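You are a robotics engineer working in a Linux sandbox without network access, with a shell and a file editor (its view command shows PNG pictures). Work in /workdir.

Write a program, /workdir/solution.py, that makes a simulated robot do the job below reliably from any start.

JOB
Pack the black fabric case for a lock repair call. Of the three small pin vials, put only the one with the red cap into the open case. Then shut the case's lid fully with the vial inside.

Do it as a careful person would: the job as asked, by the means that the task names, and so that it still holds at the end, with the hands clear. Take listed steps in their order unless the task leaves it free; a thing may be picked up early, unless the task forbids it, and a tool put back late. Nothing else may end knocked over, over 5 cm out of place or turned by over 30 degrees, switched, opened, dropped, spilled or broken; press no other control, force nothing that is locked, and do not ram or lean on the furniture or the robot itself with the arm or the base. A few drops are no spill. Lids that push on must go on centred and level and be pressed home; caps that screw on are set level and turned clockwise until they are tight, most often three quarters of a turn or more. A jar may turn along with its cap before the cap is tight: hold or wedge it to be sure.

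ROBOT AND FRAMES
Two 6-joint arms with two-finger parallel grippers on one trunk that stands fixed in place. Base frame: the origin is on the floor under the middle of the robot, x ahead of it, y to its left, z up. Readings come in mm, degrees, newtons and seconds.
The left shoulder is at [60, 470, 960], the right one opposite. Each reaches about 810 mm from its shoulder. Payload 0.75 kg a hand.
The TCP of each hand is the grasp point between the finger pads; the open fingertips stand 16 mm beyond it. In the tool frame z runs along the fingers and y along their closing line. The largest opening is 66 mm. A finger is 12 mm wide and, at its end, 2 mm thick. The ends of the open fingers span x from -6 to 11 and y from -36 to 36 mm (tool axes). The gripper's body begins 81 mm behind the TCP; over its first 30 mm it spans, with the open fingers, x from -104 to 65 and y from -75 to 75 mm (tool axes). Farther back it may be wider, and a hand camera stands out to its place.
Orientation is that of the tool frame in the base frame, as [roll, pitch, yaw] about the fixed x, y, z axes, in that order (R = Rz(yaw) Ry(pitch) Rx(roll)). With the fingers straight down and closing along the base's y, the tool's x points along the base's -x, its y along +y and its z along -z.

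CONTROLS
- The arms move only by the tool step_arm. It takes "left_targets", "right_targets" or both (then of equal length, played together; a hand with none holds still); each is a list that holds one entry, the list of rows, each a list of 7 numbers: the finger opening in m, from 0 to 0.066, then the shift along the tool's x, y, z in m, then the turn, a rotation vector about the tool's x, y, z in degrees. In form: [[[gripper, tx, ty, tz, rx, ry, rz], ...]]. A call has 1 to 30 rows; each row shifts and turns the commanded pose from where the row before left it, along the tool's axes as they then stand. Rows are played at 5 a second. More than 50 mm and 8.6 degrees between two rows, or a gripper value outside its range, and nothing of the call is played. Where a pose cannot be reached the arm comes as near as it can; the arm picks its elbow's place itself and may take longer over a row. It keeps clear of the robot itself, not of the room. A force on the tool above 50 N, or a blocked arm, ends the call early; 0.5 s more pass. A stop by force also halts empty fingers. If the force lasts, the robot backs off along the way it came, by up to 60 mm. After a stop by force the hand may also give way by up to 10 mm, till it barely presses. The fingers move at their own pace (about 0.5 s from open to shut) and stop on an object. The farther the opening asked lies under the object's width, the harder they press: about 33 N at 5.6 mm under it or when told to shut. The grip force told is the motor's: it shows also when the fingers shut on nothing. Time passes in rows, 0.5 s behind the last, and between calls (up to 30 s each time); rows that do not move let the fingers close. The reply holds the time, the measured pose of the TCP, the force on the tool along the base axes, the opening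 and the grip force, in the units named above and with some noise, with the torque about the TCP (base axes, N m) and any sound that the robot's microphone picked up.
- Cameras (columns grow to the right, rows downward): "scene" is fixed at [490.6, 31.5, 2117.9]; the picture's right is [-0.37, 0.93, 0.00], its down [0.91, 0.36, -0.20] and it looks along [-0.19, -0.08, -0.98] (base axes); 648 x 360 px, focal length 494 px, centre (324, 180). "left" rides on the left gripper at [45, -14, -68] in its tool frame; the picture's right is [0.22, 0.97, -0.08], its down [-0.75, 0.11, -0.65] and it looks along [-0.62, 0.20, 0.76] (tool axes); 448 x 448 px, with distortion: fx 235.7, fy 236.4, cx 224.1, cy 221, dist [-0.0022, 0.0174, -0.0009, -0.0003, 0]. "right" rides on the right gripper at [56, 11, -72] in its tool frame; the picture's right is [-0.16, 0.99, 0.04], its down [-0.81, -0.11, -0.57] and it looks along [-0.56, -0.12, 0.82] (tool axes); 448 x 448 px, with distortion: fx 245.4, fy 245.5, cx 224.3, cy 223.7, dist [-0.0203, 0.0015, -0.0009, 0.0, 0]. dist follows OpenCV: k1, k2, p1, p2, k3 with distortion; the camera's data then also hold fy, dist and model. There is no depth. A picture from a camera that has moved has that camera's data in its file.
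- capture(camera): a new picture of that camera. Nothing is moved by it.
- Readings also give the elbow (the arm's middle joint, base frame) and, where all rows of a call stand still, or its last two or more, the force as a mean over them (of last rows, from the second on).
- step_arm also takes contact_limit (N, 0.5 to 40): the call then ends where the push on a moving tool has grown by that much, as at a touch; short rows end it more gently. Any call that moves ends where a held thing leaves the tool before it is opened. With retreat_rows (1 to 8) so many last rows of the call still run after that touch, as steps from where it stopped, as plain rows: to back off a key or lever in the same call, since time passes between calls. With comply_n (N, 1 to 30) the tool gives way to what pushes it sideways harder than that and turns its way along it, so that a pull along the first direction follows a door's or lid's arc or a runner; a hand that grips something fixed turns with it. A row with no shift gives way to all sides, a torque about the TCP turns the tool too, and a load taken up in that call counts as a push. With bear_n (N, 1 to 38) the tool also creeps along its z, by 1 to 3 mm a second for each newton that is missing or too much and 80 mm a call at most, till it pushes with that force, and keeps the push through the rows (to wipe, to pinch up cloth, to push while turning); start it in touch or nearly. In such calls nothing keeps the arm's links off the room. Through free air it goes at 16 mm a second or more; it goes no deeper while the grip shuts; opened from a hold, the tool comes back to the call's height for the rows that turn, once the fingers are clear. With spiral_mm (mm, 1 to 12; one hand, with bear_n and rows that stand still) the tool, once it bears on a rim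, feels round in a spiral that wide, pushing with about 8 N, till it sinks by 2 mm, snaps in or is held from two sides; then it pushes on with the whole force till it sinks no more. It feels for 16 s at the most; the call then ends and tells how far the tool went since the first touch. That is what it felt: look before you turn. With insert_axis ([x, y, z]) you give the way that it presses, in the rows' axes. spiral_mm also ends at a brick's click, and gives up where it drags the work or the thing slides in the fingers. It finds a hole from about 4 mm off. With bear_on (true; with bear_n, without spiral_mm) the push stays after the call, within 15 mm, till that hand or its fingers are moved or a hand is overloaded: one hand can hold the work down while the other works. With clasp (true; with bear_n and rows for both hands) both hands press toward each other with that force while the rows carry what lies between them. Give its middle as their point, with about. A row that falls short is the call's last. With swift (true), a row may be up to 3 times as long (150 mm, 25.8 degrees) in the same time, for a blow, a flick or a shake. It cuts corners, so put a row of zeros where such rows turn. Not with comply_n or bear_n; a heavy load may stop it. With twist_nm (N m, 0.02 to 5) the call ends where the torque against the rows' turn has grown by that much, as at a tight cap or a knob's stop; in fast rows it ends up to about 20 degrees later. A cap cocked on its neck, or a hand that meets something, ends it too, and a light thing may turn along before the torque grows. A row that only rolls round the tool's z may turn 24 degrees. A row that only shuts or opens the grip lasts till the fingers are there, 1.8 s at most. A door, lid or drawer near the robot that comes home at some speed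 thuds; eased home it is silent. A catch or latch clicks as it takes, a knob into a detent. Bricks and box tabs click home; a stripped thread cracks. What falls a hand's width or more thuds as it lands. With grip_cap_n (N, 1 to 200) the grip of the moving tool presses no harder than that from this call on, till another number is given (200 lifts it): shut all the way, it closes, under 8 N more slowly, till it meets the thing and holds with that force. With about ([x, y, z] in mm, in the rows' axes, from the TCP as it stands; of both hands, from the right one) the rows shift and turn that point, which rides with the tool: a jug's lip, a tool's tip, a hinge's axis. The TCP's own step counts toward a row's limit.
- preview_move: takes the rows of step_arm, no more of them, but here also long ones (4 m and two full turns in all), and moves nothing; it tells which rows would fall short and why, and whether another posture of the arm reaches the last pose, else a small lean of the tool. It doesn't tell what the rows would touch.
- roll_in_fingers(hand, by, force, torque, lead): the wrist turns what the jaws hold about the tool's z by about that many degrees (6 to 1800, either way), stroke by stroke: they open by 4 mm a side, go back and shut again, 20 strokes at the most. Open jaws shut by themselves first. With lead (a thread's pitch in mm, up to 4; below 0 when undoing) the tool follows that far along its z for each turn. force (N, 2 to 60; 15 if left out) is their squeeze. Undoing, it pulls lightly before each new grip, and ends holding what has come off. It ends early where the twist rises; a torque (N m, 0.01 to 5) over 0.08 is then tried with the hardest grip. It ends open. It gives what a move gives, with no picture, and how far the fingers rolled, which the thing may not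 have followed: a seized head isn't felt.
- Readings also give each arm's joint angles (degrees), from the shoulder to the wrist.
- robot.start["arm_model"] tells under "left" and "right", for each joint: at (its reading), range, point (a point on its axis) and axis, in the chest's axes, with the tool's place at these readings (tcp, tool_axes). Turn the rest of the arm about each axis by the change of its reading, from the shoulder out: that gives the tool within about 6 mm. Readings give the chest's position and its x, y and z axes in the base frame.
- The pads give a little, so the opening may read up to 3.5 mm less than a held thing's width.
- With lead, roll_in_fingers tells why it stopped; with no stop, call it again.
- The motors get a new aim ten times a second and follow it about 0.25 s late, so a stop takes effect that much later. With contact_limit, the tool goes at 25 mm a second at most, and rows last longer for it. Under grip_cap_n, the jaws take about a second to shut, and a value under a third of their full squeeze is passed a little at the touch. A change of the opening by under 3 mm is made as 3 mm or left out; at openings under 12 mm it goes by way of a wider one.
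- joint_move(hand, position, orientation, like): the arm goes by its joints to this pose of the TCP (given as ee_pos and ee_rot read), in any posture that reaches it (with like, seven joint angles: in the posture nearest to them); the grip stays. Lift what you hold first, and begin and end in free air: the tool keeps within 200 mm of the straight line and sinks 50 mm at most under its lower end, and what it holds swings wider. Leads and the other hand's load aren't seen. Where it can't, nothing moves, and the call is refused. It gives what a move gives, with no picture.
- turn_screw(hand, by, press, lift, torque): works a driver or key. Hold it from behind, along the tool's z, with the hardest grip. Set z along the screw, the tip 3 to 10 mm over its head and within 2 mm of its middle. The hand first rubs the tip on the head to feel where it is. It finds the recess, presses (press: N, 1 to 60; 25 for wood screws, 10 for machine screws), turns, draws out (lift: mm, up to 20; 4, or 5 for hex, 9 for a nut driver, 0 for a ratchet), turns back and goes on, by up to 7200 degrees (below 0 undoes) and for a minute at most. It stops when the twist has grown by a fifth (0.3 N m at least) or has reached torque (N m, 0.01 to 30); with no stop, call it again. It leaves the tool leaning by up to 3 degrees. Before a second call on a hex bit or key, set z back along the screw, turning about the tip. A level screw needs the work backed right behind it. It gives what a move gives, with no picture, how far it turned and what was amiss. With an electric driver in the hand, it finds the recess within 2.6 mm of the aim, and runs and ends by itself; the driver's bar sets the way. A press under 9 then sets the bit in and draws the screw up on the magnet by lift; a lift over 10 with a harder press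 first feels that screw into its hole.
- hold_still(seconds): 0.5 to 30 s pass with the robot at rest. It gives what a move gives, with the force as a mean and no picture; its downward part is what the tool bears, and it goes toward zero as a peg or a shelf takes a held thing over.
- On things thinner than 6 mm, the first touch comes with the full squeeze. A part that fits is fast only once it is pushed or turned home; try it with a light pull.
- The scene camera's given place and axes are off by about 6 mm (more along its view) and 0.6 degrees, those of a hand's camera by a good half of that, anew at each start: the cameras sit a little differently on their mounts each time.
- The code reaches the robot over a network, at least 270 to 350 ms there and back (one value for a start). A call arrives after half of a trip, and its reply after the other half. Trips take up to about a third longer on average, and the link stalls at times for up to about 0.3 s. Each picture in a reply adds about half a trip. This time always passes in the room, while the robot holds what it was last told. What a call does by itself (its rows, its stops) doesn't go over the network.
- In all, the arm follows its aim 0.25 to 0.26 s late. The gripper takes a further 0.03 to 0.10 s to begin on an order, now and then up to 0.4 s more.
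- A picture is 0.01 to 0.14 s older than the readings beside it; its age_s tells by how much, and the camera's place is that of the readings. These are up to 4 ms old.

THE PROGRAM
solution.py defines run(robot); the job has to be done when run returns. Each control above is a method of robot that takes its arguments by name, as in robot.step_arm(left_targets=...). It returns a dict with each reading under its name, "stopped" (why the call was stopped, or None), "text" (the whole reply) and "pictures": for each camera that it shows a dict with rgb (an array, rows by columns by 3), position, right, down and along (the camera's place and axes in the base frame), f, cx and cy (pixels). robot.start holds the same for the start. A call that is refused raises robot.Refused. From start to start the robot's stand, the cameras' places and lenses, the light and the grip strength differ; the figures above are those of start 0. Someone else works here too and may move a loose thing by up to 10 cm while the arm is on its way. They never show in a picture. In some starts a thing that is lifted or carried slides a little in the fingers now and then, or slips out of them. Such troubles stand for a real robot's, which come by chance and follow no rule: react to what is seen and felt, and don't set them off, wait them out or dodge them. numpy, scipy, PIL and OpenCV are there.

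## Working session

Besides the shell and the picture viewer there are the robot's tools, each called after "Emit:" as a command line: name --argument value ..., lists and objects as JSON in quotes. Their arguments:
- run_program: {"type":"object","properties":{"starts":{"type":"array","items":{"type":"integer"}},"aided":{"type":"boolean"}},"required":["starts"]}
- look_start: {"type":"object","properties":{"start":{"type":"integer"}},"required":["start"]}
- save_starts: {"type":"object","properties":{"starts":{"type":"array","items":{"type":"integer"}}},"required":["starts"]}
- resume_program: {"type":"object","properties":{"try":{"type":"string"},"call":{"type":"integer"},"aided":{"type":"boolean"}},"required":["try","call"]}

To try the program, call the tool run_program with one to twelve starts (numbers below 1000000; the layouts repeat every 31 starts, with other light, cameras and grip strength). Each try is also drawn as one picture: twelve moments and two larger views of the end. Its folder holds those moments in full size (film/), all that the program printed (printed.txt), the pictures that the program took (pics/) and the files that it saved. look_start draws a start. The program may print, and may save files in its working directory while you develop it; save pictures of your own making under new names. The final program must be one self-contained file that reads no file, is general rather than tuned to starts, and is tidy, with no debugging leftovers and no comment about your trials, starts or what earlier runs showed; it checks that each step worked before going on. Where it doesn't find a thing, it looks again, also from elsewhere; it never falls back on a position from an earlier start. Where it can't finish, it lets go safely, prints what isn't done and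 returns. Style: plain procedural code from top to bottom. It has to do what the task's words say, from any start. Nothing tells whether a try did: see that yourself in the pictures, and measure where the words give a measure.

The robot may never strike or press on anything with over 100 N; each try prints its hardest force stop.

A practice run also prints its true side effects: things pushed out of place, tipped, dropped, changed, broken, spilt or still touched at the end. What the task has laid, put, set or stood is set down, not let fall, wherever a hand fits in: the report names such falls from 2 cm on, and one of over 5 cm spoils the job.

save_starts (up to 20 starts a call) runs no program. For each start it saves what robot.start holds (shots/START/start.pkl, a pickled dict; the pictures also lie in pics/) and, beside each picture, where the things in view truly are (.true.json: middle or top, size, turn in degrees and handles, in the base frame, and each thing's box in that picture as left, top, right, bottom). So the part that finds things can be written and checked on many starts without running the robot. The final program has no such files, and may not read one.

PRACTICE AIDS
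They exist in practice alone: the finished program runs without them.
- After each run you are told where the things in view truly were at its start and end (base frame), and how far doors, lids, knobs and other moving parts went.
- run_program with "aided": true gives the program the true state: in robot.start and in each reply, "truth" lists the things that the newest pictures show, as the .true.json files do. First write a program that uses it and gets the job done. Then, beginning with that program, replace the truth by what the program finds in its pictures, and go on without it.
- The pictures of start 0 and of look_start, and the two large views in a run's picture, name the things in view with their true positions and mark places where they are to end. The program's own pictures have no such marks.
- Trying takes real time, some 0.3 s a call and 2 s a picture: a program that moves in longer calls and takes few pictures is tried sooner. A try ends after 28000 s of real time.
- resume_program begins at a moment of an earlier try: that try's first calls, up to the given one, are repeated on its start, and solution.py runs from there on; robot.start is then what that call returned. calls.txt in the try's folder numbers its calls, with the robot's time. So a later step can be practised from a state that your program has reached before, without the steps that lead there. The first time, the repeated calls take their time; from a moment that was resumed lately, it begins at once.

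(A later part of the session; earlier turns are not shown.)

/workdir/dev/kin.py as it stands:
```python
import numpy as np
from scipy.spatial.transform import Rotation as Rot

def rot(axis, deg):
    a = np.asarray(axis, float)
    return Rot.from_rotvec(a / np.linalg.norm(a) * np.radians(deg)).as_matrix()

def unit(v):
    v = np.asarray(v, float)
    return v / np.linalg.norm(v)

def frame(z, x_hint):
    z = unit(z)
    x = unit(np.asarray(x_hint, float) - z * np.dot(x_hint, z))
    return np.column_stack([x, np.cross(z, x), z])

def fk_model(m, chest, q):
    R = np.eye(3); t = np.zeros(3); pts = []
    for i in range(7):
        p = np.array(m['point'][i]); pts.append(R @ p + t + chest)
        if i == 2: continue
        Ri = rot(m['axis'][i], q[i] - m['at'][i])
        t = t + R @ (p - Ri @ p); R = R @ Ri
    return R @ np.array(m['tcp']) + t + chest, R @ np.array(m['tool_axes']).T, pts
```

Emit:
run_program --starts '[136,137,138,139,141,142,143,144,145,146,149,157]'

```text
start 136: the program ran to its end; ended at 189 s after 85 calls; force stops 0; side effects: none; picture: runs/034_start136/film.png
truly, at the start (base frame, mm): pin vial middle [476.0, 260.0, 972.0], turned 1.0 degrees; programmer case top [529.0, -31.0, 972.0], turned 1.0 degrees; programmer case lid middle [528.0, 124.0, 1086.0], turned to 110.0 degrees (shut 0.0, open 110.0); pin vial middle [536.0, 351.0, 972.0], turned 1.0 degrees; pin vial middle [596.0, 261.0, 972.0], turned 1.0 degrees
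truly, at the end (base frame, mm): programmer case lid middle [529.0, -35.0, 1028.0], turned to -0.0 degrees (shut 0.0, open 110.0); pin vial middle [536.0, 351.0, 972.0], turned 1.0 degrees; pin vial middle [596.0, 261.0, 972.0], turned 1.0 degrees
truly, parts that move: programmer case lid turns from 0 (shut) to 110 (open) degrees: 110 at the start, -0 to 110 on the way, -0 at the end; top tool cabinet drawer slides from 0 (shut) to 375 (open) mm: 0 at the start, 0 to 0 on the way, 0 at the end
The red-capped vial is in the case, and the lid has clicked shut.

start 137: the program ran to its end; ended at 186 s after 86 calls; force stops 0; side effects: none; picture: runs/034_start137/film.png
truly, at the start (base frame, mm): pin vial middle [474.0, 223.0, 968.0], turned 1.0 degrees; programmer case top [528.0, -66.0, 970.0], turned 1.0 degrees; programmer case lid middle [526.0, 90.0, 1084.0], turned to 110.0 degrees (shut 0.0, open 110.0); pin vial middle [533.0, 314.0, 968.0], turned 1.0 degrees; pin vial middle [594.0, 225.0, 968.0], turned 1.0 degrees
truly, at the end (base frame, mm): programmer case lid middle [521.0, -76.0, 1026.0], turned to -0.0 degrees (shut 0.0, open 110.0); pin vial middle [533.0, 314.0, 968.0], turned 1.0 degrees; pin vial middle [594.0, 225.0, 968.0], turned 1.0 degrees
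truly, parts that move: programmer case lid turns from 0 (shut) to 110 (open) degrees: 110 at the start, -0 to 110 on the way, -0 at the end; top tool cabinet drawer slides from 0 (shut) to 375 (open) mm: 0 at the start, 0 to 0 on the way, 0 at the end
The red-capped vial is in the case, and the lid has clicked shut.

start 138: the program ran to its end; ended at 187 s after 89 calls; force stops 0; side effects: none; picture: runs/034_start138/film.png
truly, at the start (base frame, mm): pin vial middle [524.0, 191.0, 965.0], turned -5.0 degrees; programmer case top [550.0, -104.0, 965.0], turned -5.0 degrees; programmer case lid middle [562.0, 40.0, 1086.0], turned to 102.7 degrees (shut 0.0, open 110.0); pin vial middle [592.0, 276.0, 965.0], turned -5.0 degrees
truly, at the end (base frame, mm): programmer case lid middle [544.0, -111.0, 1021.0], turned to -0.0 degrees (shut 0.0, open 110.0); pin vial middle [592.0, 276.0, 965.0], turned -5.0 degrees
truly, parts that move: programmer case lid turns from 0 (shut) to 110 (open) degrees: 102.7 at the start, -0 to 105.4 on the way, -0 at the end; top tool cabinet drawer slides from 0 (shut) to 375 (open) mm: 0 at the start, 0 to 0 on the way, 0 at the end
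The red-capped vial is in the case, and the lid has clicked shut.

start 139: the program ran to its end; ended at 199 s after 95 calls; force stops 0; side effects: none; picture: runs/034_start139/film.png
truly, at the start (base frame, mm): pin vial middle [425.0, 221.0, 977.0], turned 6.0 degrees; programmer case top [506.0, -42.0, 968.0], turned 6.0 degrees; programmer case lid middle [488.0, 113.0, 1083.0], turned to 110.0 degrees (shut 0.0, open 110.0); pin vial middle [475.0, 317.0, 977.0], turned 6.0 degrees; pin vial middle [545.0, 235.0, 977.0], turned 6.0 degrees
truly, at the end (base frame, mm): programmer case lid middle [495.0, -43.0, 1024.0], turned to -0.0 degrees (shut 0.0, open 110.0); pin vial middle [475.0, 317.0, 977.0], turned 6.0 degrees; pin vial middle [545.0, 235.0, 977.0], turned 6.0 degrees
truly, parts that move: programmer case lid turns from 0 (shut) to 110 (open) degrees: 110 at the start, -0 to 110 on the way, -0 at the end; top tool cabinet drawer slides from 0 (shut) to 375 (open) mm: 0 at the start, 0 to 0 on the way, 0 at the end; second tool cabinet drawer slides from 0 (shut) to 375 (open) mm: 0 at the start, 0 to 0 on the way, 0 at the end; third tool cabinet drawer slides from 0 (shut) to 375 (open) mm: 0 at the start, 0 to 0 on the way, 0 at the end; fourth tool cabinet drawer slides from 0 (shut) to 375 (open) mm: 0 at the start, 0 to 0 on the way, 0 at the end
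The red-capped vial is in the case, and the lid has clicked shut.

start 141: the program ran to its end; ended at 204 s after 97 calls; force stops 0; side effects: none; picture: runs/034_start141/film.png
truly, at the start (base frame, mm): pin vial middle [378.0, 198.0, 974.0], turned 5.0 degrees; programmer case top [454.0, -87.0, 976.0], turned 5.0 degrees; programmer case lid middle [440.0, 68.0, 1090.0], turned to 110.0 degrees (shut 0.0, open 110.0); pin vial middle [430.0, 293.0, 974.0], turned 5.0 degrees; pin vial middle [497.0, 209.0, 974.0], turned 5.0 degrees
truly, at the end (base frame, mm): programmer case lid middle [448.0, -94.0, 1032.0], turned to -0.0 degrees (shut 0.0, open 110.0); pin vial middle [430.0, 293.0, 974.0], turned 5.0 degrees; pin vial middle [497.0, 209.0, 974.0], turned 5.0 degrees; programmer case middle [448.0, -94.0, 985.0], turned 0.0 degrees
truly, parts that move: programmer case lid turns from 0 (shut) to 110 (open) degrees: 110 at the start, -0 to 110 on the way, -0 at the end; top tool cabinet drawer slides from 0 (shut) to 375 (open) mm: 0 at the start, 0 to 0 on the way, 0 at the end; second tool cabinet drawer slides from 0 (shut) to 375 (open) mm: 0 at the start, 0 to 0 on the way, 0 at the end; third tool cabinet drawer slides from 0 (shut) to 375 (open) mm: 0 at the start, 0 to 0 on the way, 0 at the end; fourth tool cabinet drawer slides from 0 (shut) to 375 (open) mm: 0 at the start, 0 to 0 on the way, 0 at the end
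The red-capped vial is in the case, and the lid has clicked shut.

start 142: the program ran to its end; ended at 147 s after 68 calls; force stops 0; side effects: none; picture: runs/034_start142/film.png
truly, at the start (base frame, mm): pin vial middle [567.0, -438.0, 969.0], turned -42.0 degrees; programmer case top [409.0, -689.0, 970.0], turned -42.0 degrees; programmer case lid middle [513.0, -573.0, 1084.0], turned to 110.0 degrees (shut 0.0, open 110.0); programmer case middle [409.0, -689.0, 979.0], turned -42.0 degrees; top tool cabinet drawer middle [455.0, -595.0, 871.0], slid to 0.0 (shut 0.0, open 375.0); pin vial middle [656.0, -518.0, 969.0], turned -42.0 degrees; pin vial middle [671.0, -411.0, 969.0], turned -42.0 degrees; second tool cabinet drawer middle [455.0, -595.0, 777.0], slid to 0.0 (shut 0.0, open 375.0)
truly, at the end (base frame, mm): programmer case lid middle [403.0, -689.0, 1026.0], turned to -0.0 degrees (shut 0.0, open 110.0); programmer case middle [403.0, -689.0, 979.0], turned -45.0 degrees; top tool cabinet drawer middle [455.0, -595.0, 871.0], slid to 0.0 (shut 0.0, open 375.0); pin vial middle [656.0, -518.0, 969.0], turned -42.0 degrees; pin vial middle [671.0, -411.0, 969.0], turned -42.0 degrees; second tool cabinet drawer middle [455.0, -595.0, 777.0], slid to 0.0 (shut 0.0, open 375.0)
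truly, parts that move: programmer case lid turns from 0 (shut) to 110 (open) degrees: 110 at the start, -0 to 110 on the way, -0 at the end; top tool cabinet drawer slides from 0 (shut) to 375 (open) mm: 0 at the start, 0 to 0 on the way, 0 at the end; second tool cabinet drawer slides from 0 (shut) to 375 (open) mm: 0 at the start, 0 to 0 on the way, 0 at the end
The red-capped vial is in the case, and the lid has clicked shut.

start 143: the program ran to its end; ended at 211 s after 95 calls; force stops 0; side effects: none; picture: runs/034_start143/film.png
truly, at the start (base frame, mm): pin vial middle [364.0, 293.0, 972.0], turned 5.0 degrees; programmer case top [437.0, 7.0, 974.0], turned 5.0 degrees; programmer case lid middle [425.0, 156.0, 1092.0], turned to 105.9 degrees (shut 0.0, open 110.0); pin vial middle [417.0, 388.0, 972.0], turned 5.0 degrees; pin vial middle [484.0, 303.0, 972.0], turned 5.0 degrees
truly, at the end (base frame, mm): programmer case lid middle [436.0, 11.0, 1030.0], turned to -0.0 degrees (shut 0.0, open 110.0); pin vial middle [417.0, 388.0, 972.0], turned 5.0 degrees; pin vial middle [484.0, 303.0, 972.0], turned 5.0 degrees
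truly, parts that move: programmer case lid turns from 0 (shut) to 110 (open) degrees: 105.9 at the start, -0 to 109.5 on the way, -0 at the end; top tool cabinet drawer slides from 0 (shut) to 375 (open) mm: 0 at the start, 0 to 0 on the way, 0 at the end
The red-capped vial is in the case, and the lid has clicked shut.

start 144: the program ran to its end; ended at 152 s after 71 calls; force stops 0; side effects: none; picture: runs/034_start144/film.png
truly, at the start (base frame, mm): pin vial middle [634.0, 207.0, 976.0], turned -38.0 degrees; programmer case top [493.0, -53.0, 978.0], turned -38.0 degrees; programmer case lid middle [589.0, 69.0, 1092.0], turned to 110.0 degrees (shut 0.0, open 110.0)
truly, at the end (base frame, mm): programmer case top [487.0, -66.0, 978.0], turned -42.0 degrees; programmer case lid middle [487.0, -66.0, 1034.0], turned to -0.0 degrees (shut 0.0, open 110.0)
truly, parts that move: programmer case lid turns from 0 (shut) to 110 (open) degrees: 110 at the start, -0 to 110 on the way, -0 at the end; top tool cabinet drawer slides from 0 (shut) to 375 (open) mm: 0 at the start, 0 to 0 on the way, 0 at the end; second tool cabinet drawer slides from 0 (shut) to 375 (open) mm: 0 at the start, 0 to 0 on the way, 0 at the end; third tool cabinet drawer slides from 0 (shut) to 375 (open) mm: 0 at the start, 0 to 0 on the way, 0 at the end; fourth tool cabinet drawer slides from 0 (shut) to 375 (open) mm: 0 at the start, 0 to 0 on the way, 0 at the end
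The red-capped vial is in the case, and the lid has clicked shut.

start 145: the program ran to its end; ended at 189 s after 88 calls; force stops 0; side effects: none; picture: runs/034_start145/film.png
truly, at the start (base frame, mm): pin vial middle [406.0, 228.0, 968.0], turned 3.0 degrees; programmer case top [473.0, -59.0, 969.0], turned 3.0 degrees; programmer case lid middle [464.0, 96.0, 1083.0], turned to 110.0 degrees (shut 0.0, open 110.0); pin vial middle [461.0, 321.0, 968.0], turned 3.0 degrees; pin vial middle [526.0, 235.0, 968.0], turned 3.0 degrees
truly, at the end (base frame, mm): programmer case lid middle [464.0, -64.0, 1025.0], turned to -0.0 degrees (shut 0.0, open 110.0); pin vial middle [461.0, 321.0, 968.0], turned 3.0 degrees; pin vial middle [526.0, 235.0, 968.0], turned 3.0 degrees
truly, parts that move: programmer case lid turns from 0 (shut) to 110 (open) degrees: 110 at the start, -0 to 110 on the way, -0 at the end; top tool cabinet drawer slides from 0 (shut) to 375 (open) mm: 0 at the start, 0 to 0 on the way, 0 at the end
The red-capped vial is in the case, and the lid has clicked shut.

start 146: the program ran to its end; ended at 201 s after 91 calls; force stops 0; side effects: none; picture: runs/034_start146/film.png
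truly, at the start (base frame, mm): pin vial middle [407.0, 226.0, 981.0], turned -3.0 degrees; programmer case top [441.0, -68.0, 981.0], turned -3.0 degrees; programmer case lid middle [450.0, 87.0, 1095.0], turned to 110.0 degrees (shut 0.0, open 110.0); pin vial middle [472.0, 313.0, 981.0], turned -3.0 degrees; pin vial middle [527.0, 219.0, 981.0], turned -3.0 degrees
truly, at the end (base frame, mm): programmer case lid middle [436.0, -78.0, 1037.0], turned to -0.0 degrees (shut 0.0, open 110.0); pin vial middle [472.0, 313.0, 981.0], turned -3.0 degrees; pin vial middle [527.0, 219.0, 981.0], turned -3.0 degrees; programmer case middle [436.0, -77.0, 990.0], turned -5.0 degrees
truly, parts that move: programmer case lid turns from 0 (shut) to 110 (open) degrees: 110 at the start, -0 to 110 on the way, -0 at the end; top tool cabinet drawer slides from 0 (shut) to 375 (open) mm: 0 at the start, 0 to 0 on the way, 0 at the end
The red-capped vial is in the case, and the lid has clicked shut.

start 149: the program ran to its end; ended at 197 s after 93 calls; force stops 0; side effects: none; picture: runs/034_start149/film.png
truly, at the start (base frame, mm): pin vial middle [463.0, 119.0, 988.0], turned -6.0 degrees; programmer case top [486.0, -155.0, 981.0], turned -6.0 degrees; programmer case lid middle [501.0, 0.0, 1095.0], turned to 110.0 degrees (shut 0.0, open 110.0); pin vial middle [532.0, 202.0, 988.0], turned -6.0 degrees; programmer case middle [486.0, -155.0, 990.0], turned -6.0 degrees
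truly, at the end (base frame, mm): programmer case lid middle [483.0, -155.0, 1037.0], turned to -0.0 degrees (shut 0.0, open 110.0); pin vial middle [532.0, 202.0, 988.0], turned -6.0 degrees; programmer case middle [483.0, -155.0, 990.0], turned -7.0 degrees
truly, parts that move: programmer case lid turns from 0 (shut) to 110 (open) degrees: 110 at the start, -0 to 110 on the way, -0 at the end; top tool cabinet drawer slides from 0 (shut) to 375 (open) mm: 0 at the start, 0 to 0 on the way, 0 at the end
The red-capped vial is in the case, and the lid has clicked shut.

start 157: the program ran to its end; ended at 208 s after 98 calls; force stops 0; side effects: none; picture: runs/034_start157/film.png
truly, at the start (base frame, mm): pin vial middle [546.0, 243.0, 966.0], turned -3.0 degrees; programmer case top [580.0, -51.0, 967.0], turned -3.0 degrees; programmer case lid middle [588.0, 92.0, 1089.0], turned to 101.6 degrees (shut 0.0, open 110.0); pin vial middle [611.0, 329.0, 966.0], turned -3.0 degrees
truly, at the end (base frame, mm): programmer case lid middle [577.0, -71.0, 1023.0], turned to -0.0 degrees (shut 0.0, open 110.0); pin vial middle [611.0, 329.0, 966.0], turned -3.0 degrees
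truly, parts that move: programmer case lid turns from 0 (shut) to 110 (open) degrees: 101.6 at the start, -0 to 103.2 on the way, -0 at the end; top tool cabinet drawer slides from 0 (shut) to 375 (open) mm: 0 at the start, 0 to 0 on the way, 0 at the end
The red-capped vial is in the case, and the lid has clicked shut.
```

```bash
cd /workdir && ls runs/034_start136/pics | grep png | tr '\n' ' '; cat > dev/verify.py <<'E'
import sys,glob,json,numpy as np,cv2
tiles=[]
for d in sorted(glob.glob(f'/workdir/runs/{sys.argv[1]}_start*'),key=lambda d:int(d.split('start')[1])):
    ps=sorted(glob.glob(d+'/pics/*_scene.png'))
    n=[int(p.split('/')[-1][:3]) for p in ps]
    k=max(i for i in range(len(n)-3) if n[i+3]==n[i]+3)   # the pictures of the packing check
    row=[]
    for p in (ps[k+1],ps[-1]):
        im=cv2.imread(p).astype(float)
        b,g,r=np.moveaxis(cv2.imread(ps[k+1]).astype(float),2,0)
        ys,xs=np.nonzero((b-r)/(b+g+r+30)>0.1)
        cx,cy=int((np.percentile(xs,2)+np.percentile(xs,98))/2),int((np.percentile(ys,2)+np.percentile(ys,98))/2)
        im=cv2.copyMakeBorder(im,200,200,200,200,cv2.BORDER_CONSTANT)[cy+200-125:cy+200+125,cx+200-160:cx+200+160]
        row.append((255*(im/255)**0.6).astype(np.uint8))
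    t=np.ascontiguousarray(np.hstack(row)); cv2.putText(t,d.split('start')[1],(3,18),0,0.6,(0,255,255),2); tiles.append(t)
while len(tiles)%2: tiles.append(0*tiles[0])
cv2.imwrite(f'/workdir/dev/verify_{sys.argv[1]}.png',np.vstack([np.hstack(tiles[i:i+2]) for i in range(0,len(tiles),2)]))
E
python3 dev/verify.py 034
```

```text
000_left.png 000_right.png 000_scene.png 002_left.png 006_right.png 009_scene.png 010_scene.png 011_scene.png 012_scene.png 017_left.png 019_left.png 026_left.png 037_right.png 041_right.png 043_right.png 046_right.png 048_right.png 059_scene.png 072_scene.png 073_scene.png 074_scene.png 075_scene.png 080_scene.png 081_left.png 083_left.png 092_scene.png 094_scene.png 096_scene.png 098_scene.png 105_scene.png 
```

View /workdir/dev/verify_034.png

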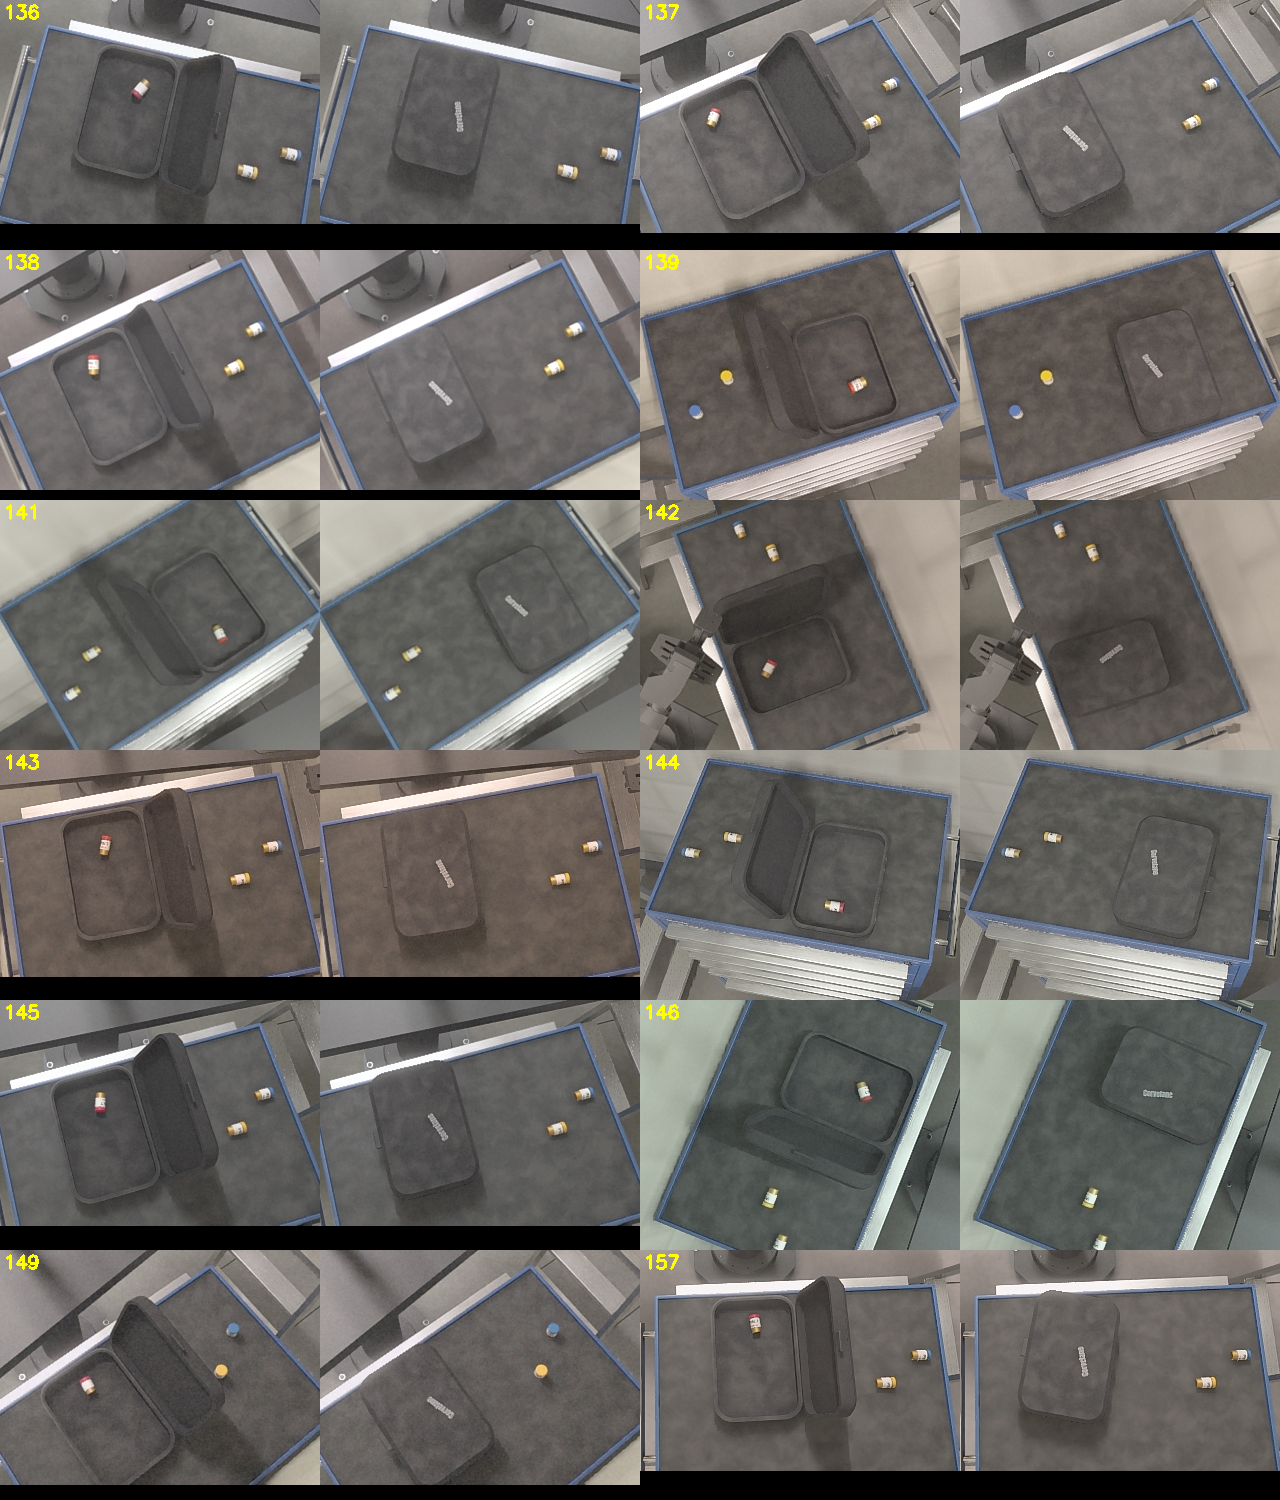

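Emit:
run_program --starts '[1001,2002,3003,4004,5005,6006,7007,8008,9009,10010,11011,12012]'

```text
start 1001: the program ran to its end; ended at 264 s after 124 calls; force stops 0; side effects: none; picture: runs/035_start1001/film.png
truly, at the start (base frame, mm): pin vial middle [404.0, 180.0, 976.0], turned 4.0 degrees; programmer case top [473.0, -108.0, 977.0], turned 4.0 degrees; programmer case lid middle [463.0, 47.0, 1091.0], turned to 110.0 degrees (shut 0.0, open 110.0); pin vial middle [457.0, 274.0, 976.0], turned 4.0 degrees; pin vial middle [523.0, 188.0, 976.0], turned 4.0 degrees; programmer case middle [473.0, -108.0, 986.0], turned 4.0 degrees
truly, at the end (base frame, mm): pin vial middle [401.0, -93.0, 988.0], turned 74.0 degrees; programmer case lid middle [471.0, -113.0, 1033.0], turned to -0.0 degrees (shut 0.0, open 110.0); pin vial middle [457.0, 274.0, 976.0], turned 4.0 degrees; pin vial middle [523.0, 188.0, 976.0], turned 4.0 degrees; programmer case middle [471.0, -113.0, 986.0], turned 3.0 degrees
truly, parts that move: programmer case lid turns from 0 (shut) to 110 (open) degrees: 110 at the start, -0 to 110 on the way, -0 at the end; top tool cabinet drawer slides from 0 (shut) to 375 (open) mm: 0 at the start, 0 to 0 on the way, 0 at the end
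Setback: the vial slipped out of the fingers.
The red-capped vial is in the case, and the lid has clicked shut.

start 2002: the program ran to its end; ended at 144 s after 67 calls; force stops 0; side effects: none; picture: runs/035_start2002/film.png
truly, at the start (base frame, mm): pin vial middle [567.0, -438.0, 969.0], turned -42.0 degrees; programmer case top [409.0, -689.0, 970.0], turned -42.0 degrees; programmer case lid middle [513.0, -573.0, 1084.0], turned to 110.0 degrees (shut 0.0, open 110.0); programmer case middle [409.0, -689.0, 979.0], turned -42.0 degrees; top tool cabinet drawer middle [455.0, -595.0, 871.0], slid to 0.0 (shut 0.0, open 375.0); pin vial middle [656.0, -518.0, 969.0], turned -42.0 degrees; pin vial middle [671.0, -411.0, 969.0], turned -42.0 degrees; second tool cabinet drawer middle [455.0, -595.0, 777.0], slid to 0.0 (shut 0.0, open 375.0)
truly, at the end (base frame, mm): programmer case lid middle [408.0, -691.0, 1026.0], turned to -0.0 degrees (shut 0.0, open 110.0); programmer case middle [408.0, -690.0, 979.0], turned -47.0 degrees; top tool cabinet drawer middle [455.0, -595.0, 871.0], slid to 0.0 (shut 0.0, open 375.0); pin vial middle [656.0, -518.0, 969.0], turned -42.0 degrees; pin vial middle [671.0, -411.0, 969.0], turned -42.0 degrees; second tool cabinet drawer middle [455.0, -595.0, 777.0], slid to 0.0 (shut 0.0, open 375.0)
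truly, parts that move: programmer case lid turns from 0 (shut) to 110 (open) degrees: 110 at the start, -0 to 110 on the way, -0 at the end; top tool cabinet drawer slides from 0 (shut) to 375 (open) mm: 0 at the start, 0 to 0 on the way, 0 at the end; second tool cabinet drawer slides from 0 (shut) to 375 (open) mm: 0 at the start, 0 to 0 on the way, 0 at the end
The red-capped vial is in the case, and the lid has clicked shut.

start 3003: the program ran to its end; ended at 196 s after 90 calls; force stops 0; side effects: none; picture: runs/035_start3003/film.png
truly, at the start (base frame, mm): pin vial middle [405.0, 189.0, 971.0], turned -7.0 degrees; programmer case top [420.0, -107.0, 973.0], turned -7.0 degrees; programmer case lid middle [437.0, 40.0, 1091.0], turned to 105.4 degrees (shut 0.0, open 110.0); pin vial middle [475.0, 271.0, 971.0], turned -7.0 degrees; pin vial middle [524.0, 175.0, 971.0], turned -7.0 degrees; programmer case middle [420.0, -107.0, 982.0], turned -7.0 degrees
truly, at the end (base frame, mm): programmer case lid middle [410.0, -112.0, 1029.0], turned to -0.0 degrees (shut 0.0, open 110.0); pin vial middle [475.0, 271.0, 971.0], turned -7.0 degrees; pin vial middle [524.0, 175.0, 971.0], turned -7.0 degrees; programmer case middle [410.0, -112.0, 982.0], turned -7.0 degrees
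truly, parts that move: programmer case lid turns from 0 (shut) to 110 (open) degrees: 105.4 at the start, -0 to 105.7 on the way, -0 at the end; top tool cabinet drawer slides from 0 (shut) to 375 (open) mm: 0 at the start, 0 to 0 on the way, 0 at the end; second tool cabinet drawer slides from 0 (shut) to 375 (open) mm: 0 at the start, 0 to 0 on the way, 0 at the end; third tool cabinet drawer slides from 0 (shut) to 375 (open) mm: 0 at the start, 0 to 0 on the way, 0 at the end; fourth tool cabinet drawer slides from 0 (shut) to 375 (open) mm: 0 at the start, 0 to 0 on the way, 0 at the end
The red-capped vial is in the case, and the lid has clicked shut.

start 4004: the program ran to its end; ended at 189 s after 89 calls; force stops 0; side effects: none; picture: runs/035_start4004/film.png
truly, at the start (base frame, mm): pin vial middle [446.0, 187.0, 979.0], turned 1.0 degrees; programmer case top [503.0, -102.0, 981.0], turned 1.0 degrees; programmer case lid middle [499.0, 47.0, 1099.0], turned to 105.6 degrees (shut 0.0, open 110.0); pin vial middle [504.0, 279.0, 979.0], turned 1.0 degrees; pin vial middle [566.0, 190.0, 979.0], turned 1.0 degrees
truly, at the end (base frame, mm): programmer case lid middle [492.0, -110.0, 1037.0], turned to -0.0 degrees (shut 0.0, open 110.0); pin vial middle [504.0, 279.0, 979.0], turned 1.0 degrees; pin vial middle [566.0, 190.0, 979.0], turned 1.0 degrees; programmer case middle [492.0, -109.0, 990.0], turned 1.0 degrees
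truly, parts that move: programmer case lid turns from 0 (shut) to 110 (open) degrees: 105.6 at the start, -0 to 110 on the way, -0 at the end; top tool cabinet drawer slides from 0 (shut) to 375 (open) mm: 0 at the start, 0 to 0 on the way, 0 at the end; second tool cabinet drawer slides from 0 (shut) to 375 (open) mm: 0 at the start, 0 to 0 on the way, 0 at the end; third tool cabinet drawer slides from 0 (shut) to 375 (open) mm: 0 at the start, 0 to 0 on the way, 0 at the end; fourth tool cabinet drawer slides from 0 (shut) to 375 (open) mm: 0 at the start, 0 to 0 on the way, 0 at the end
The red-capped vial is in the case, and the lid has clicked shut.

start 5005: the program ran to its end; ended at 194 s after 90 calls; force stops 0; side effects: none; picture: runs/035_start5005/film.png
truly, at the start (base frame, mm): pin vial middle [524.0, 191.0, 965.0], turned -5.0 degrees; programmer case top [550.0, -104.0, 965.0], turned -5.0 degrees; programmer case lid middle [562.0, 40.0, 1086.0], turned to 102.7 degrees (shut 0.0, open 110.0); pin vial middle [592.0, 276.0, 965.0], turned -5.0 degrees
truly, at the end (base frame, mm): programmer case lid middle [540.0, -110.0, 1021.0], turned to -0.0 degrees (shut 0.0, open 110.0); pin vial middle [592.0, 276.0, 965.0], turned -5.0 degrees
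truly, parts that move: programmer case lid turns from 0 (shut) to 110 (open) degrees: 102.7 at the start, -0 to 103.5 on the way, -0 at the end; top tool cabinet drawer slides from 0 (shut) to 375 (open) mm: 0 at the start, 0 to 0 on the way, 0 at the end
The red-capped vial is in the case, and the lid has clicked shut.

start 6006: the program ran to its end; ended at 197 s after 91 calls; force stops 0; side effects: none; picture: runs/035_start6006/film.png
truly, at the start (base frame, mm): pin vial middle [404.0, 185.0, 973.0], turned -6.0 degrees; programmer case top [421.0, -108.0, 975.0], turned -6.0 degrees; programmer case lid middle [439.0, 46.0, 1089.0], turned to 110.0 degrees (shut 0.0, open 110.0); pin vial middle [473.0, 267.0, 973.0], turned -6.0 degrees; pin vial middle [523.0, 171.0, 973.0], turned -6.0 degrees; programmer case middle [421.0, -108.0, 984.0], turned -6.0 degrees
truly, at the end (base frame, mm): programmer case lid middle [427.0, -113.0, 1031.0], turned to -0.0 degrees (shut 0.0, open 110.0); pin vial middle [473.0, 267.0, 973.0], turned -6.0 degrees; pin vial middle [523.0, 171.0, 973.0], turned -6.0 degrees; programmer case middle [427.0, -113.0, 984.0], turned -8.0 degrees
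truly, parts that move: programmer case lid turns from 0 (shut) to 110 (open) degrees: 110 at the start, -0 to 110 on the way, -0 at the end; top tool cabinet drawer slides from 0 (shut) to 375 (open) mm: 0 at the start, 0 to 0 on the way, 0 at the end
The red-capped vial is in the case, and the lid has clicked shut.

start 7007: the program ran to its end; ended at 148 s after 65 calls; force stops 0; side effects: none; picture: runs/035_start7007/film.png
truly, at the start (base frame, mm): pin vial middle [380.0, 291.0, 978.0], turned -4.0 degrees; programmer case top [409.0, -2.0, 980.0], turned -4.0 degrees; programmer case lid middle [420.0, 154.0, 1094.0], turned to 110.0 degrees (shut 0.0, open 110.0); pin vial middle [446.0, 376.0, 978.0], turned -4.0 degrees; pin vial middle [500.0, 282.0, 978.0], turned -4.0 degrees
truly, at the end (base frame, mm): programmer case lid middle [399.0, -3.0, 1036.0], turned to -0.0 degrees (shut 0.0, open 110.0); pin vial middle [446.0, 376.0, 978.0], turned -4.0 degrees; pin vial middle [500.0, 282.0, 978.0], turned -4.0 degrees
truly, parts that move: programmer case lid turns from 0 (shut) to 110 (open) degrees: 110 at the start, -0 to 110 on the way, -0 at the end; top tool cabinet drawer slides from 0 (shut) to 375 (open) mm: 0 at the start, 0 to 0 on the way, 0 at the end
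The red-capped vial is in the case, and the lid has clicked shut.

start 8008: the program ran to its end; ended at 400 s after 190 calls; force stops 0; side effects: none; picture: runs/035_start8008/film.png
truly, at the start (base frame, mm): pin vial middle [455.0, 269.0, 972.0], turned -3.0 degrees; programmer case top [490.0, -23.0, 974.0], turned -3.0 degrees; programmer case lid middle [498.0, 124.0, 1093.0], turned to 104.8 degrees (shut 0.0, open 110.0); pin vial middle [520.0, 356.0, 972.0], turned -3.0 degrees; pin vial middle [575.0, 263.0, 972.0], turned -3.0 degrees
truly, at the end (base frame, mm): pin vial middle [453.0, 264.0, 972.0], turned 1.0 degrees; programmer case top [490.0, -23.0, 974.0], turned -3.0 degrees; programmer case lid middle [498.0, 124.0, 1093.0], turned to 104.8 degrees (shut 0.0, open 110.0); pin vial middle [520.0, 356.0, 972.0], turned -3.0 degrees; pin vial middle [575.0, 263.0, 972.0], turned -3.0 degrees
truly, parts that move: programmer case lid turns from 0 (shut) to 110 (open) degrees: 104.8 at the start, 104.8 to 104.8 on the way, 104.8 at the end; top tool cabinet drawer slides from 0 (shut) to 375 (open) mm: 0 at the start, 0 to 0 on the way, 0 at the end
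Setback: the left hand missed the vial.
Setback: a finger came down on something above the mat.
Setback: a finger came down on something above the mat.
Setback: the left hand missed the vial.
Setback: the left hand missed the vial.
Setback: the vial is no longer where it was.
Setback: the vial is no longer where it was.
Setback: a finger came down on something above the mat.
Setback: the vial is not in the case.
Not done: the red-capped vial is not in the case, and the lid is still open.

start 9009: the program ran to its end; ended at 197 s after 92 calls; force stops 0; side effects: none; picture: runs/035_start9009/film.png
truly, at the start (base frame, mm): pin vial middle [364.0, 293.0, 972.0], turned 5.0 degrees; programmer case top [437.0, 7.0, 974.0], turned 5.0 degrees; programmer case lid middle [425.0, 156.0, 1092.0], turned to 105.9 degrees (shut 0.0, open 110.0); pin vial middle [417.0, 388.0, 972.0], turned 5.0 degrees; pin vial middle [484.0, 303.0, 972.0], turned 5.0 degrees
truly, at the end (base frame, mm): programmer case lid middle [430.0, -1.0, 1030.0], turned to -0.0 degrees (shut 0.0, open 110.0); pin vial middle [417.0, 388.0, 972.0], turned 5.0 degrees; pin vial middle [484.0, 303.0, 972.0], turned 5.0 degrees
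truly, parts that move: programmer case lid turns from 0 (shut) to 110 (open) degrees: 105.9 at the start, -0 to 110 on the way, -0 at the end; top tool cabinet drawer slides from 0 (shut) to 375 (open) mm: 0 at the start, 0 to 0 on the way, 0 at the end
The red-capped vial is in the case, and the lid has clicked shut.

start 10010: the program ran to its end; ended at 193 s after 91 calls; force stops 0; side effects: none; picture: runs/035_start10010/film.png
truly, at the start (base frame, mm): pin vial middle [384.0, 260.0, 973.0], turned 1.0 degrees; programmer case top [441.0, -30.0, 975.0], turned 1.0 degrees; programmer case lid middle [437.0, 126.0, 1089.0], turned to 110.0 degrees (shut 0.0, open 110.0); pin vial middle [442.0, 351.0, 973.0], turned 1.0 degrees; pin vial middle [504.0, 263.0, 973.0], turned 1.0 degrees
truly, at the end (base frame, mm): programmer case lid middle [431.0, -41.0, 1031.0], turned to -0.0 degrees (shut 0.0, open 110.0); pin vial middle [442.0, 351.0, 973.0], turned 1.0 degrees; pin vial middle [504.0, 263.0, 973.0], turned 1.0 degrees
truly, parts that move: programmer case lid turns from 0 (shut) to 110 (open) degrees: 110 at the start, -0 to 110 on the way, -0 at the end; top tool cabinet drawer slides from 0 (shut) to 375 (open) mm: 0 at the start, 0 to 0 on the way, 0 at the end; second tool cabinet drawer slides from 0 (shut) to 375 (open) mm: 0 at the start, 0 to 0 on the way, 0 at the end; third tool cabinet drawer slides from 0 (shut) to 375 (open) mm: 0 at the start, 0 to 0 on the way, 0 at the end; fourth tool cabinet drawer slides from 0 (shut) to 375 (open) mm: 0 at the start, 0 to 0 on the way, 0 at the end
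The red-capped vial is in the case, and the lid has clicked shut.

start 11011: the program ran to its end; ended at 196 s after 91 calls; force stops 0; side effects: none; picture: runs/035_start11011/film.png
truly, at the start (base frame, mm): pin vial middle [467.0, 158.0, 962.0], turned -2.0 degrees; programmer case top [506.0, -135.0, 964.0], turned -2.0 degrees; programmer case lid middle [512.0, 20.0, 1078.0], turned to 110.0 degrees (shut 0.0, open 110.0); pin vial middle [530.0, 246.0, 962.0], turned -2.0 degrees; programmer case middle [506.0, -135.0, 973.0], turned -2.0 degrees
truly, at the end (base frame, mm): pin vial middle [465.0, -181.0, 974.0], turned 3.0 degrees; programmer case lid middle [502.0, -138.0, 1020.0], turned to -0.0 degrees (shut 0.0, open 110.0); pin vial middle [530.0, 246.0, 962.0], turned -2.0 degrees; programmer case middle [502.0, -137.0, 973.0], turned -4.0 degrees
truly, parts that move: programmer case lid turns from 0 (shut) to 110 (open) degrees: 110 at the start, -0 to 110 on the way, -0 at the end; top tool cabinet drawer slides from 0 (shut) to 375 (open) mm: 0 at the start, 0 to 0 on the way, 0 at the end
The red-capped vial is in the case, and the lid has clicked shut.

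start 12012: the program ran to its end; ended at 286 s after 130 calls; force stops 0; side effects: none; picture: runs/035_start12012/film.png
truly, at the start (base frame, mm): pin vial middle [425.0, 221.0, 977.0], turned 6.0 degrees; programmer case top [506.0, -42.0, 968.0], turned 6.0 degrees; programmer case lid middle [488.0, 113.0, 1083.0], turned to 110.0 degrees (shut 0.0, open 110.0); pin vial middle [475.0, 317.0, 977.0], turned 6.0 degrees; pin vial middle [545.0, 235.0, 977.0], turned 6.0 degrees
truly, at the end (base frame, mm): programmer case lid middle [502.0, -47.0, 1024.0], turned to -0.0 degrees (shut 0.0, open 110.0); pin vial middle [475.0, 317.0, 977.0], turned 6.0 degrees; pin vial middle [545.0, 235.0, 977.0], turned 6.0 degrees
truly, parts that move: programmer case lid turns from 0 (shut) to 110 (open) degrees: 110 at the start, -0 to 110 on the way, -0 at the end; top tool cabinet drawer slides from 0 (shut) to 375 (open) mm: 0 at the start, 0 to 0 on the way, 0 at the end
Setback: the vial slipped out of the fingers.
The red-capped vial is in the case, and the lid has clicked shut.
```

```bash
cd /workdir && ls runs/035_start8008/pics | grep png | tr '\n' ' '; sed -n 1,40p runs/035_start8008/calls.txt | cut -c1-150; cat dev/t_one.py; cat dev/util.py | head -40; python3 - <<'E'
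import glob,cv2,numpy as np
ps=sorted(glob.glob('/workdir/runs/035_start8008/pics/*_left.png'))[1:13]
T=[]
for p in ps:
    im=cv2.resize(cv2.imread(p),(336,336),interpolation=cv2.INTER_AREA); cv2.putText(im,p[-12:-9],(3,18),0,0.6,(0,255,255),2); T.append(im)
cv2.imwrite('/workdir/dev/m8008.png',np.vstack([np.hstack(T[i:i+4]) for i in (0,4,8)]))
E
```

```text
000_left.png 000_right.png 000_scene.png 002_left.png 006_right.png 009_scene.png 010_scene.png 011_scene.png 012_scene.png 017_left.png 022_left.png 024_left.png 034_left.png 037_left.png 038_left.png 046_scene.png 047_scene.png 048_scene.png 053_left.png 059_left.png 071_scene.png 072_scene.png 073_scene.png 078_left.png 083_left.png 088_left.png 091_left.png 103_scene.png 104_scene.png 105_scene.png 110_left.png 114_left.png 121_left.png 128_left.png 129_left.png 136_scene.png 137_scene.png 138_scene.png 142_left.png 146_left.png 151_left.png 155_left.png 156_left.png 163_scene.png 164_scene.png 165_scene.png 169_left.png 174_left.png 178_left.png 182_left.png 186_scene.png 187_scene.png 188_scene.png 192_left.png 195_left.png 200_scene.png 201_scene.png 202_scene.png 206_left.png 210_left.png 219_scene.png 220_scene.png 221_scene.png 1 3.0 s step_arm
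2 3.3 s capture
3 6.6 s step_arm
4 9.7 s step_arm
5 10.0 s capture
6 13.3 s step_arm
7 13.7 s capture
8 14.4 s capture
9 15.3 s capture
10 15.9 s capture
11 17.6 s step_arm
12 24.9 s step_arm
13 26.1 s step_arm
14 26.6 s capture
15 28.4 s step_arm
16 35.8 s step_arm
17 37.1 s step_arm
18 37.4 s capture
19 39.5 s step_arm
20 39.9 s capture
21 42.1 s step_arm
22 43.6 s step_arm
23 46.4 s step_arm
24 49.2 s step_arm
25 52.1 s step_arm
26 54.9 s step_arm
27 55.2 s capture
28 57.3 s step_arm
29 58.8 s step_arm
30 59.1 s capture
31 59.8 s capture
32 61.9 s step_arm
33 63.8 s step_arm
34 66.3 s step_arm
35 73.6 s step_arm
36 74.8 s step_arm
37 75.2 s capture
38 76.1 s capture
39 76.6 s capture
40 78.4 s step_arm
import sys,glob; sys.path.insert(0,'/workdir/dev')
import util as U
exec(''.join(open(f'/workdir/src/p{i}.py').read() for i in (1,2,3,4,5,6)))
d='runs/'+sys.argv[1]+'/pics/'
v0=as_view(U.loadpic(d+'000_scene'),False); cart=find_cart(v0,960)
f=[f for f in sorted(glob.glob(d+'*_[lr]*.png')) if int(f.split('/')[-1][:3])>8][int(sys.argv[2])]
v=as_view(U.loadpic(f[:-4]),True)
_f=fit_vial; T=[]
def fit_vial(view,guess,parts,*a):
    r=_f(view,guess,parts,*a); print(r.pose[:3,3].round(),round(r.width,1),round(r.length,1),round(r.misfit,1),{k:len(x) for k,x in parts.items()})
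    u,w=parts['cap'].mean(axis=0).astype(int); im=np.clip(view.rgb*1.5,0,255).astype(np.uint8)
    crop=lambda im:cv2.resize(np.pad(im,((60,60),(60,60),(0,0)))[w:w+120,u:u+120],None,fx=2.5,fy=2.5)
    if not T: T.append(crop(im))
    im[parts['whole'][:,1],parts['whole'][:,0]]=(0,200,0); im[parts['cap'][:,1],parts['cap'][:,0]]=(255,0,255); T.append(crop(im)); return r
find_vial(v,cart,cart[2,3],SimpleNamespace(width=23,length=41),doubts(),False); print(cart[2,3])
cv2.imwrite('/tmp/a.png',np.hstack([cv2.resize(np.clip(v.rgb*1.5,0,255).astype(np.uint8),(300,300))]+T)[:,:,::-1])
import sys,json,pickle,cv2
sys.path.insert(0,'/workdir/dev')
from kin import *
def loadpic(base):
    c=json.load(open(base+'.json'))
    c={k:(np.array(v,float) if isinstance(v,list) else v) for k,v in c.items()}
    c['rgb']=cv2.imread(base+'.png')[:,:,::-1].copy()
    return c
def camR(c): 
    M=np.column_stack([c['right'],c['down'],c['along']]); u,_,vt=np.linalg.svd(M); return u@vt
def proj(c,P):
    q=(np.atleast_2d(P)-c['position'])@camR(c)
    z=np.where(q[:,2]>1,q[:,2],np.nan)
    x,y=q[:,0]/z,q[:,1]/z
    if 'dist' in c:
        k1,k2,p1,p2,k3=c['dist']; r=x*x+y*y; s=1+k1*r+k2*r*r+k3*r**3
        x,y=x*s+2*p1*x*y+p2*(r+2*x*x), y*s+p1*(r+2*y*y)+2*p2*x*y
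        x[r>3]=np.nan
    return np.column_stack([x*c['f']+c['cx'],y*c.get('fy',c['f'])+c['cy']])
def ray(c,uv):
    uv=np.atleast_2d(uv).astype(float)
    K=np.array([[c['f'],0,c['cx']],[0,c.get('fy',c['f']),c['cy']],[0,0,1]])
    n=cv2.undistortPoints(uv[:,None],K,np.array(c.get('dist',np.zeros(5)),float))[:,0]
    return np.column_stack([n,np.ones(len(n))])@camR(c).T
def onz(c,uv,z):
    d=ray(c,uv); return c['position']+d*((z-c['position'][2])/d[:,2])[:,None]
def rr(hx,hy,r,n=8):
    P=[]
    for k,(sx,sy) in enumerate(((1,1),(-1,1),(-1,-1),(1,-1))):
        for a in np.linspace(0,90,n)+90*k:
            P.append([sx*(hx-r)+r*np.cos(np.radians(a)),sy*(hy-r)+r*np.sin(np.radians(a))])
    P=np.array(P+P[:1]); Q=[]
    for a,b in zip(P[:-1],P[1:]): Q+=list(np.linspace(a,b,max(1,int(np.linalg.norm(b-a)/4)),endpoint=False))
    return np.array(Q)
def gam(im,g=0.6): return (255*(im/255.)**g).astype(np.uint8)
def truth(s):
    t=json.load(open(f'/workdir/shots/{s}/pics/000_scene.true.json'))['things']
    top=[x for x in t if 'top' in x][0]; lid=[x for x in t if 'pivot' in x][0]
    v=[x for x in t if x['name']=='pin vial']
    ax=-np.array(lid['axis']); 
```

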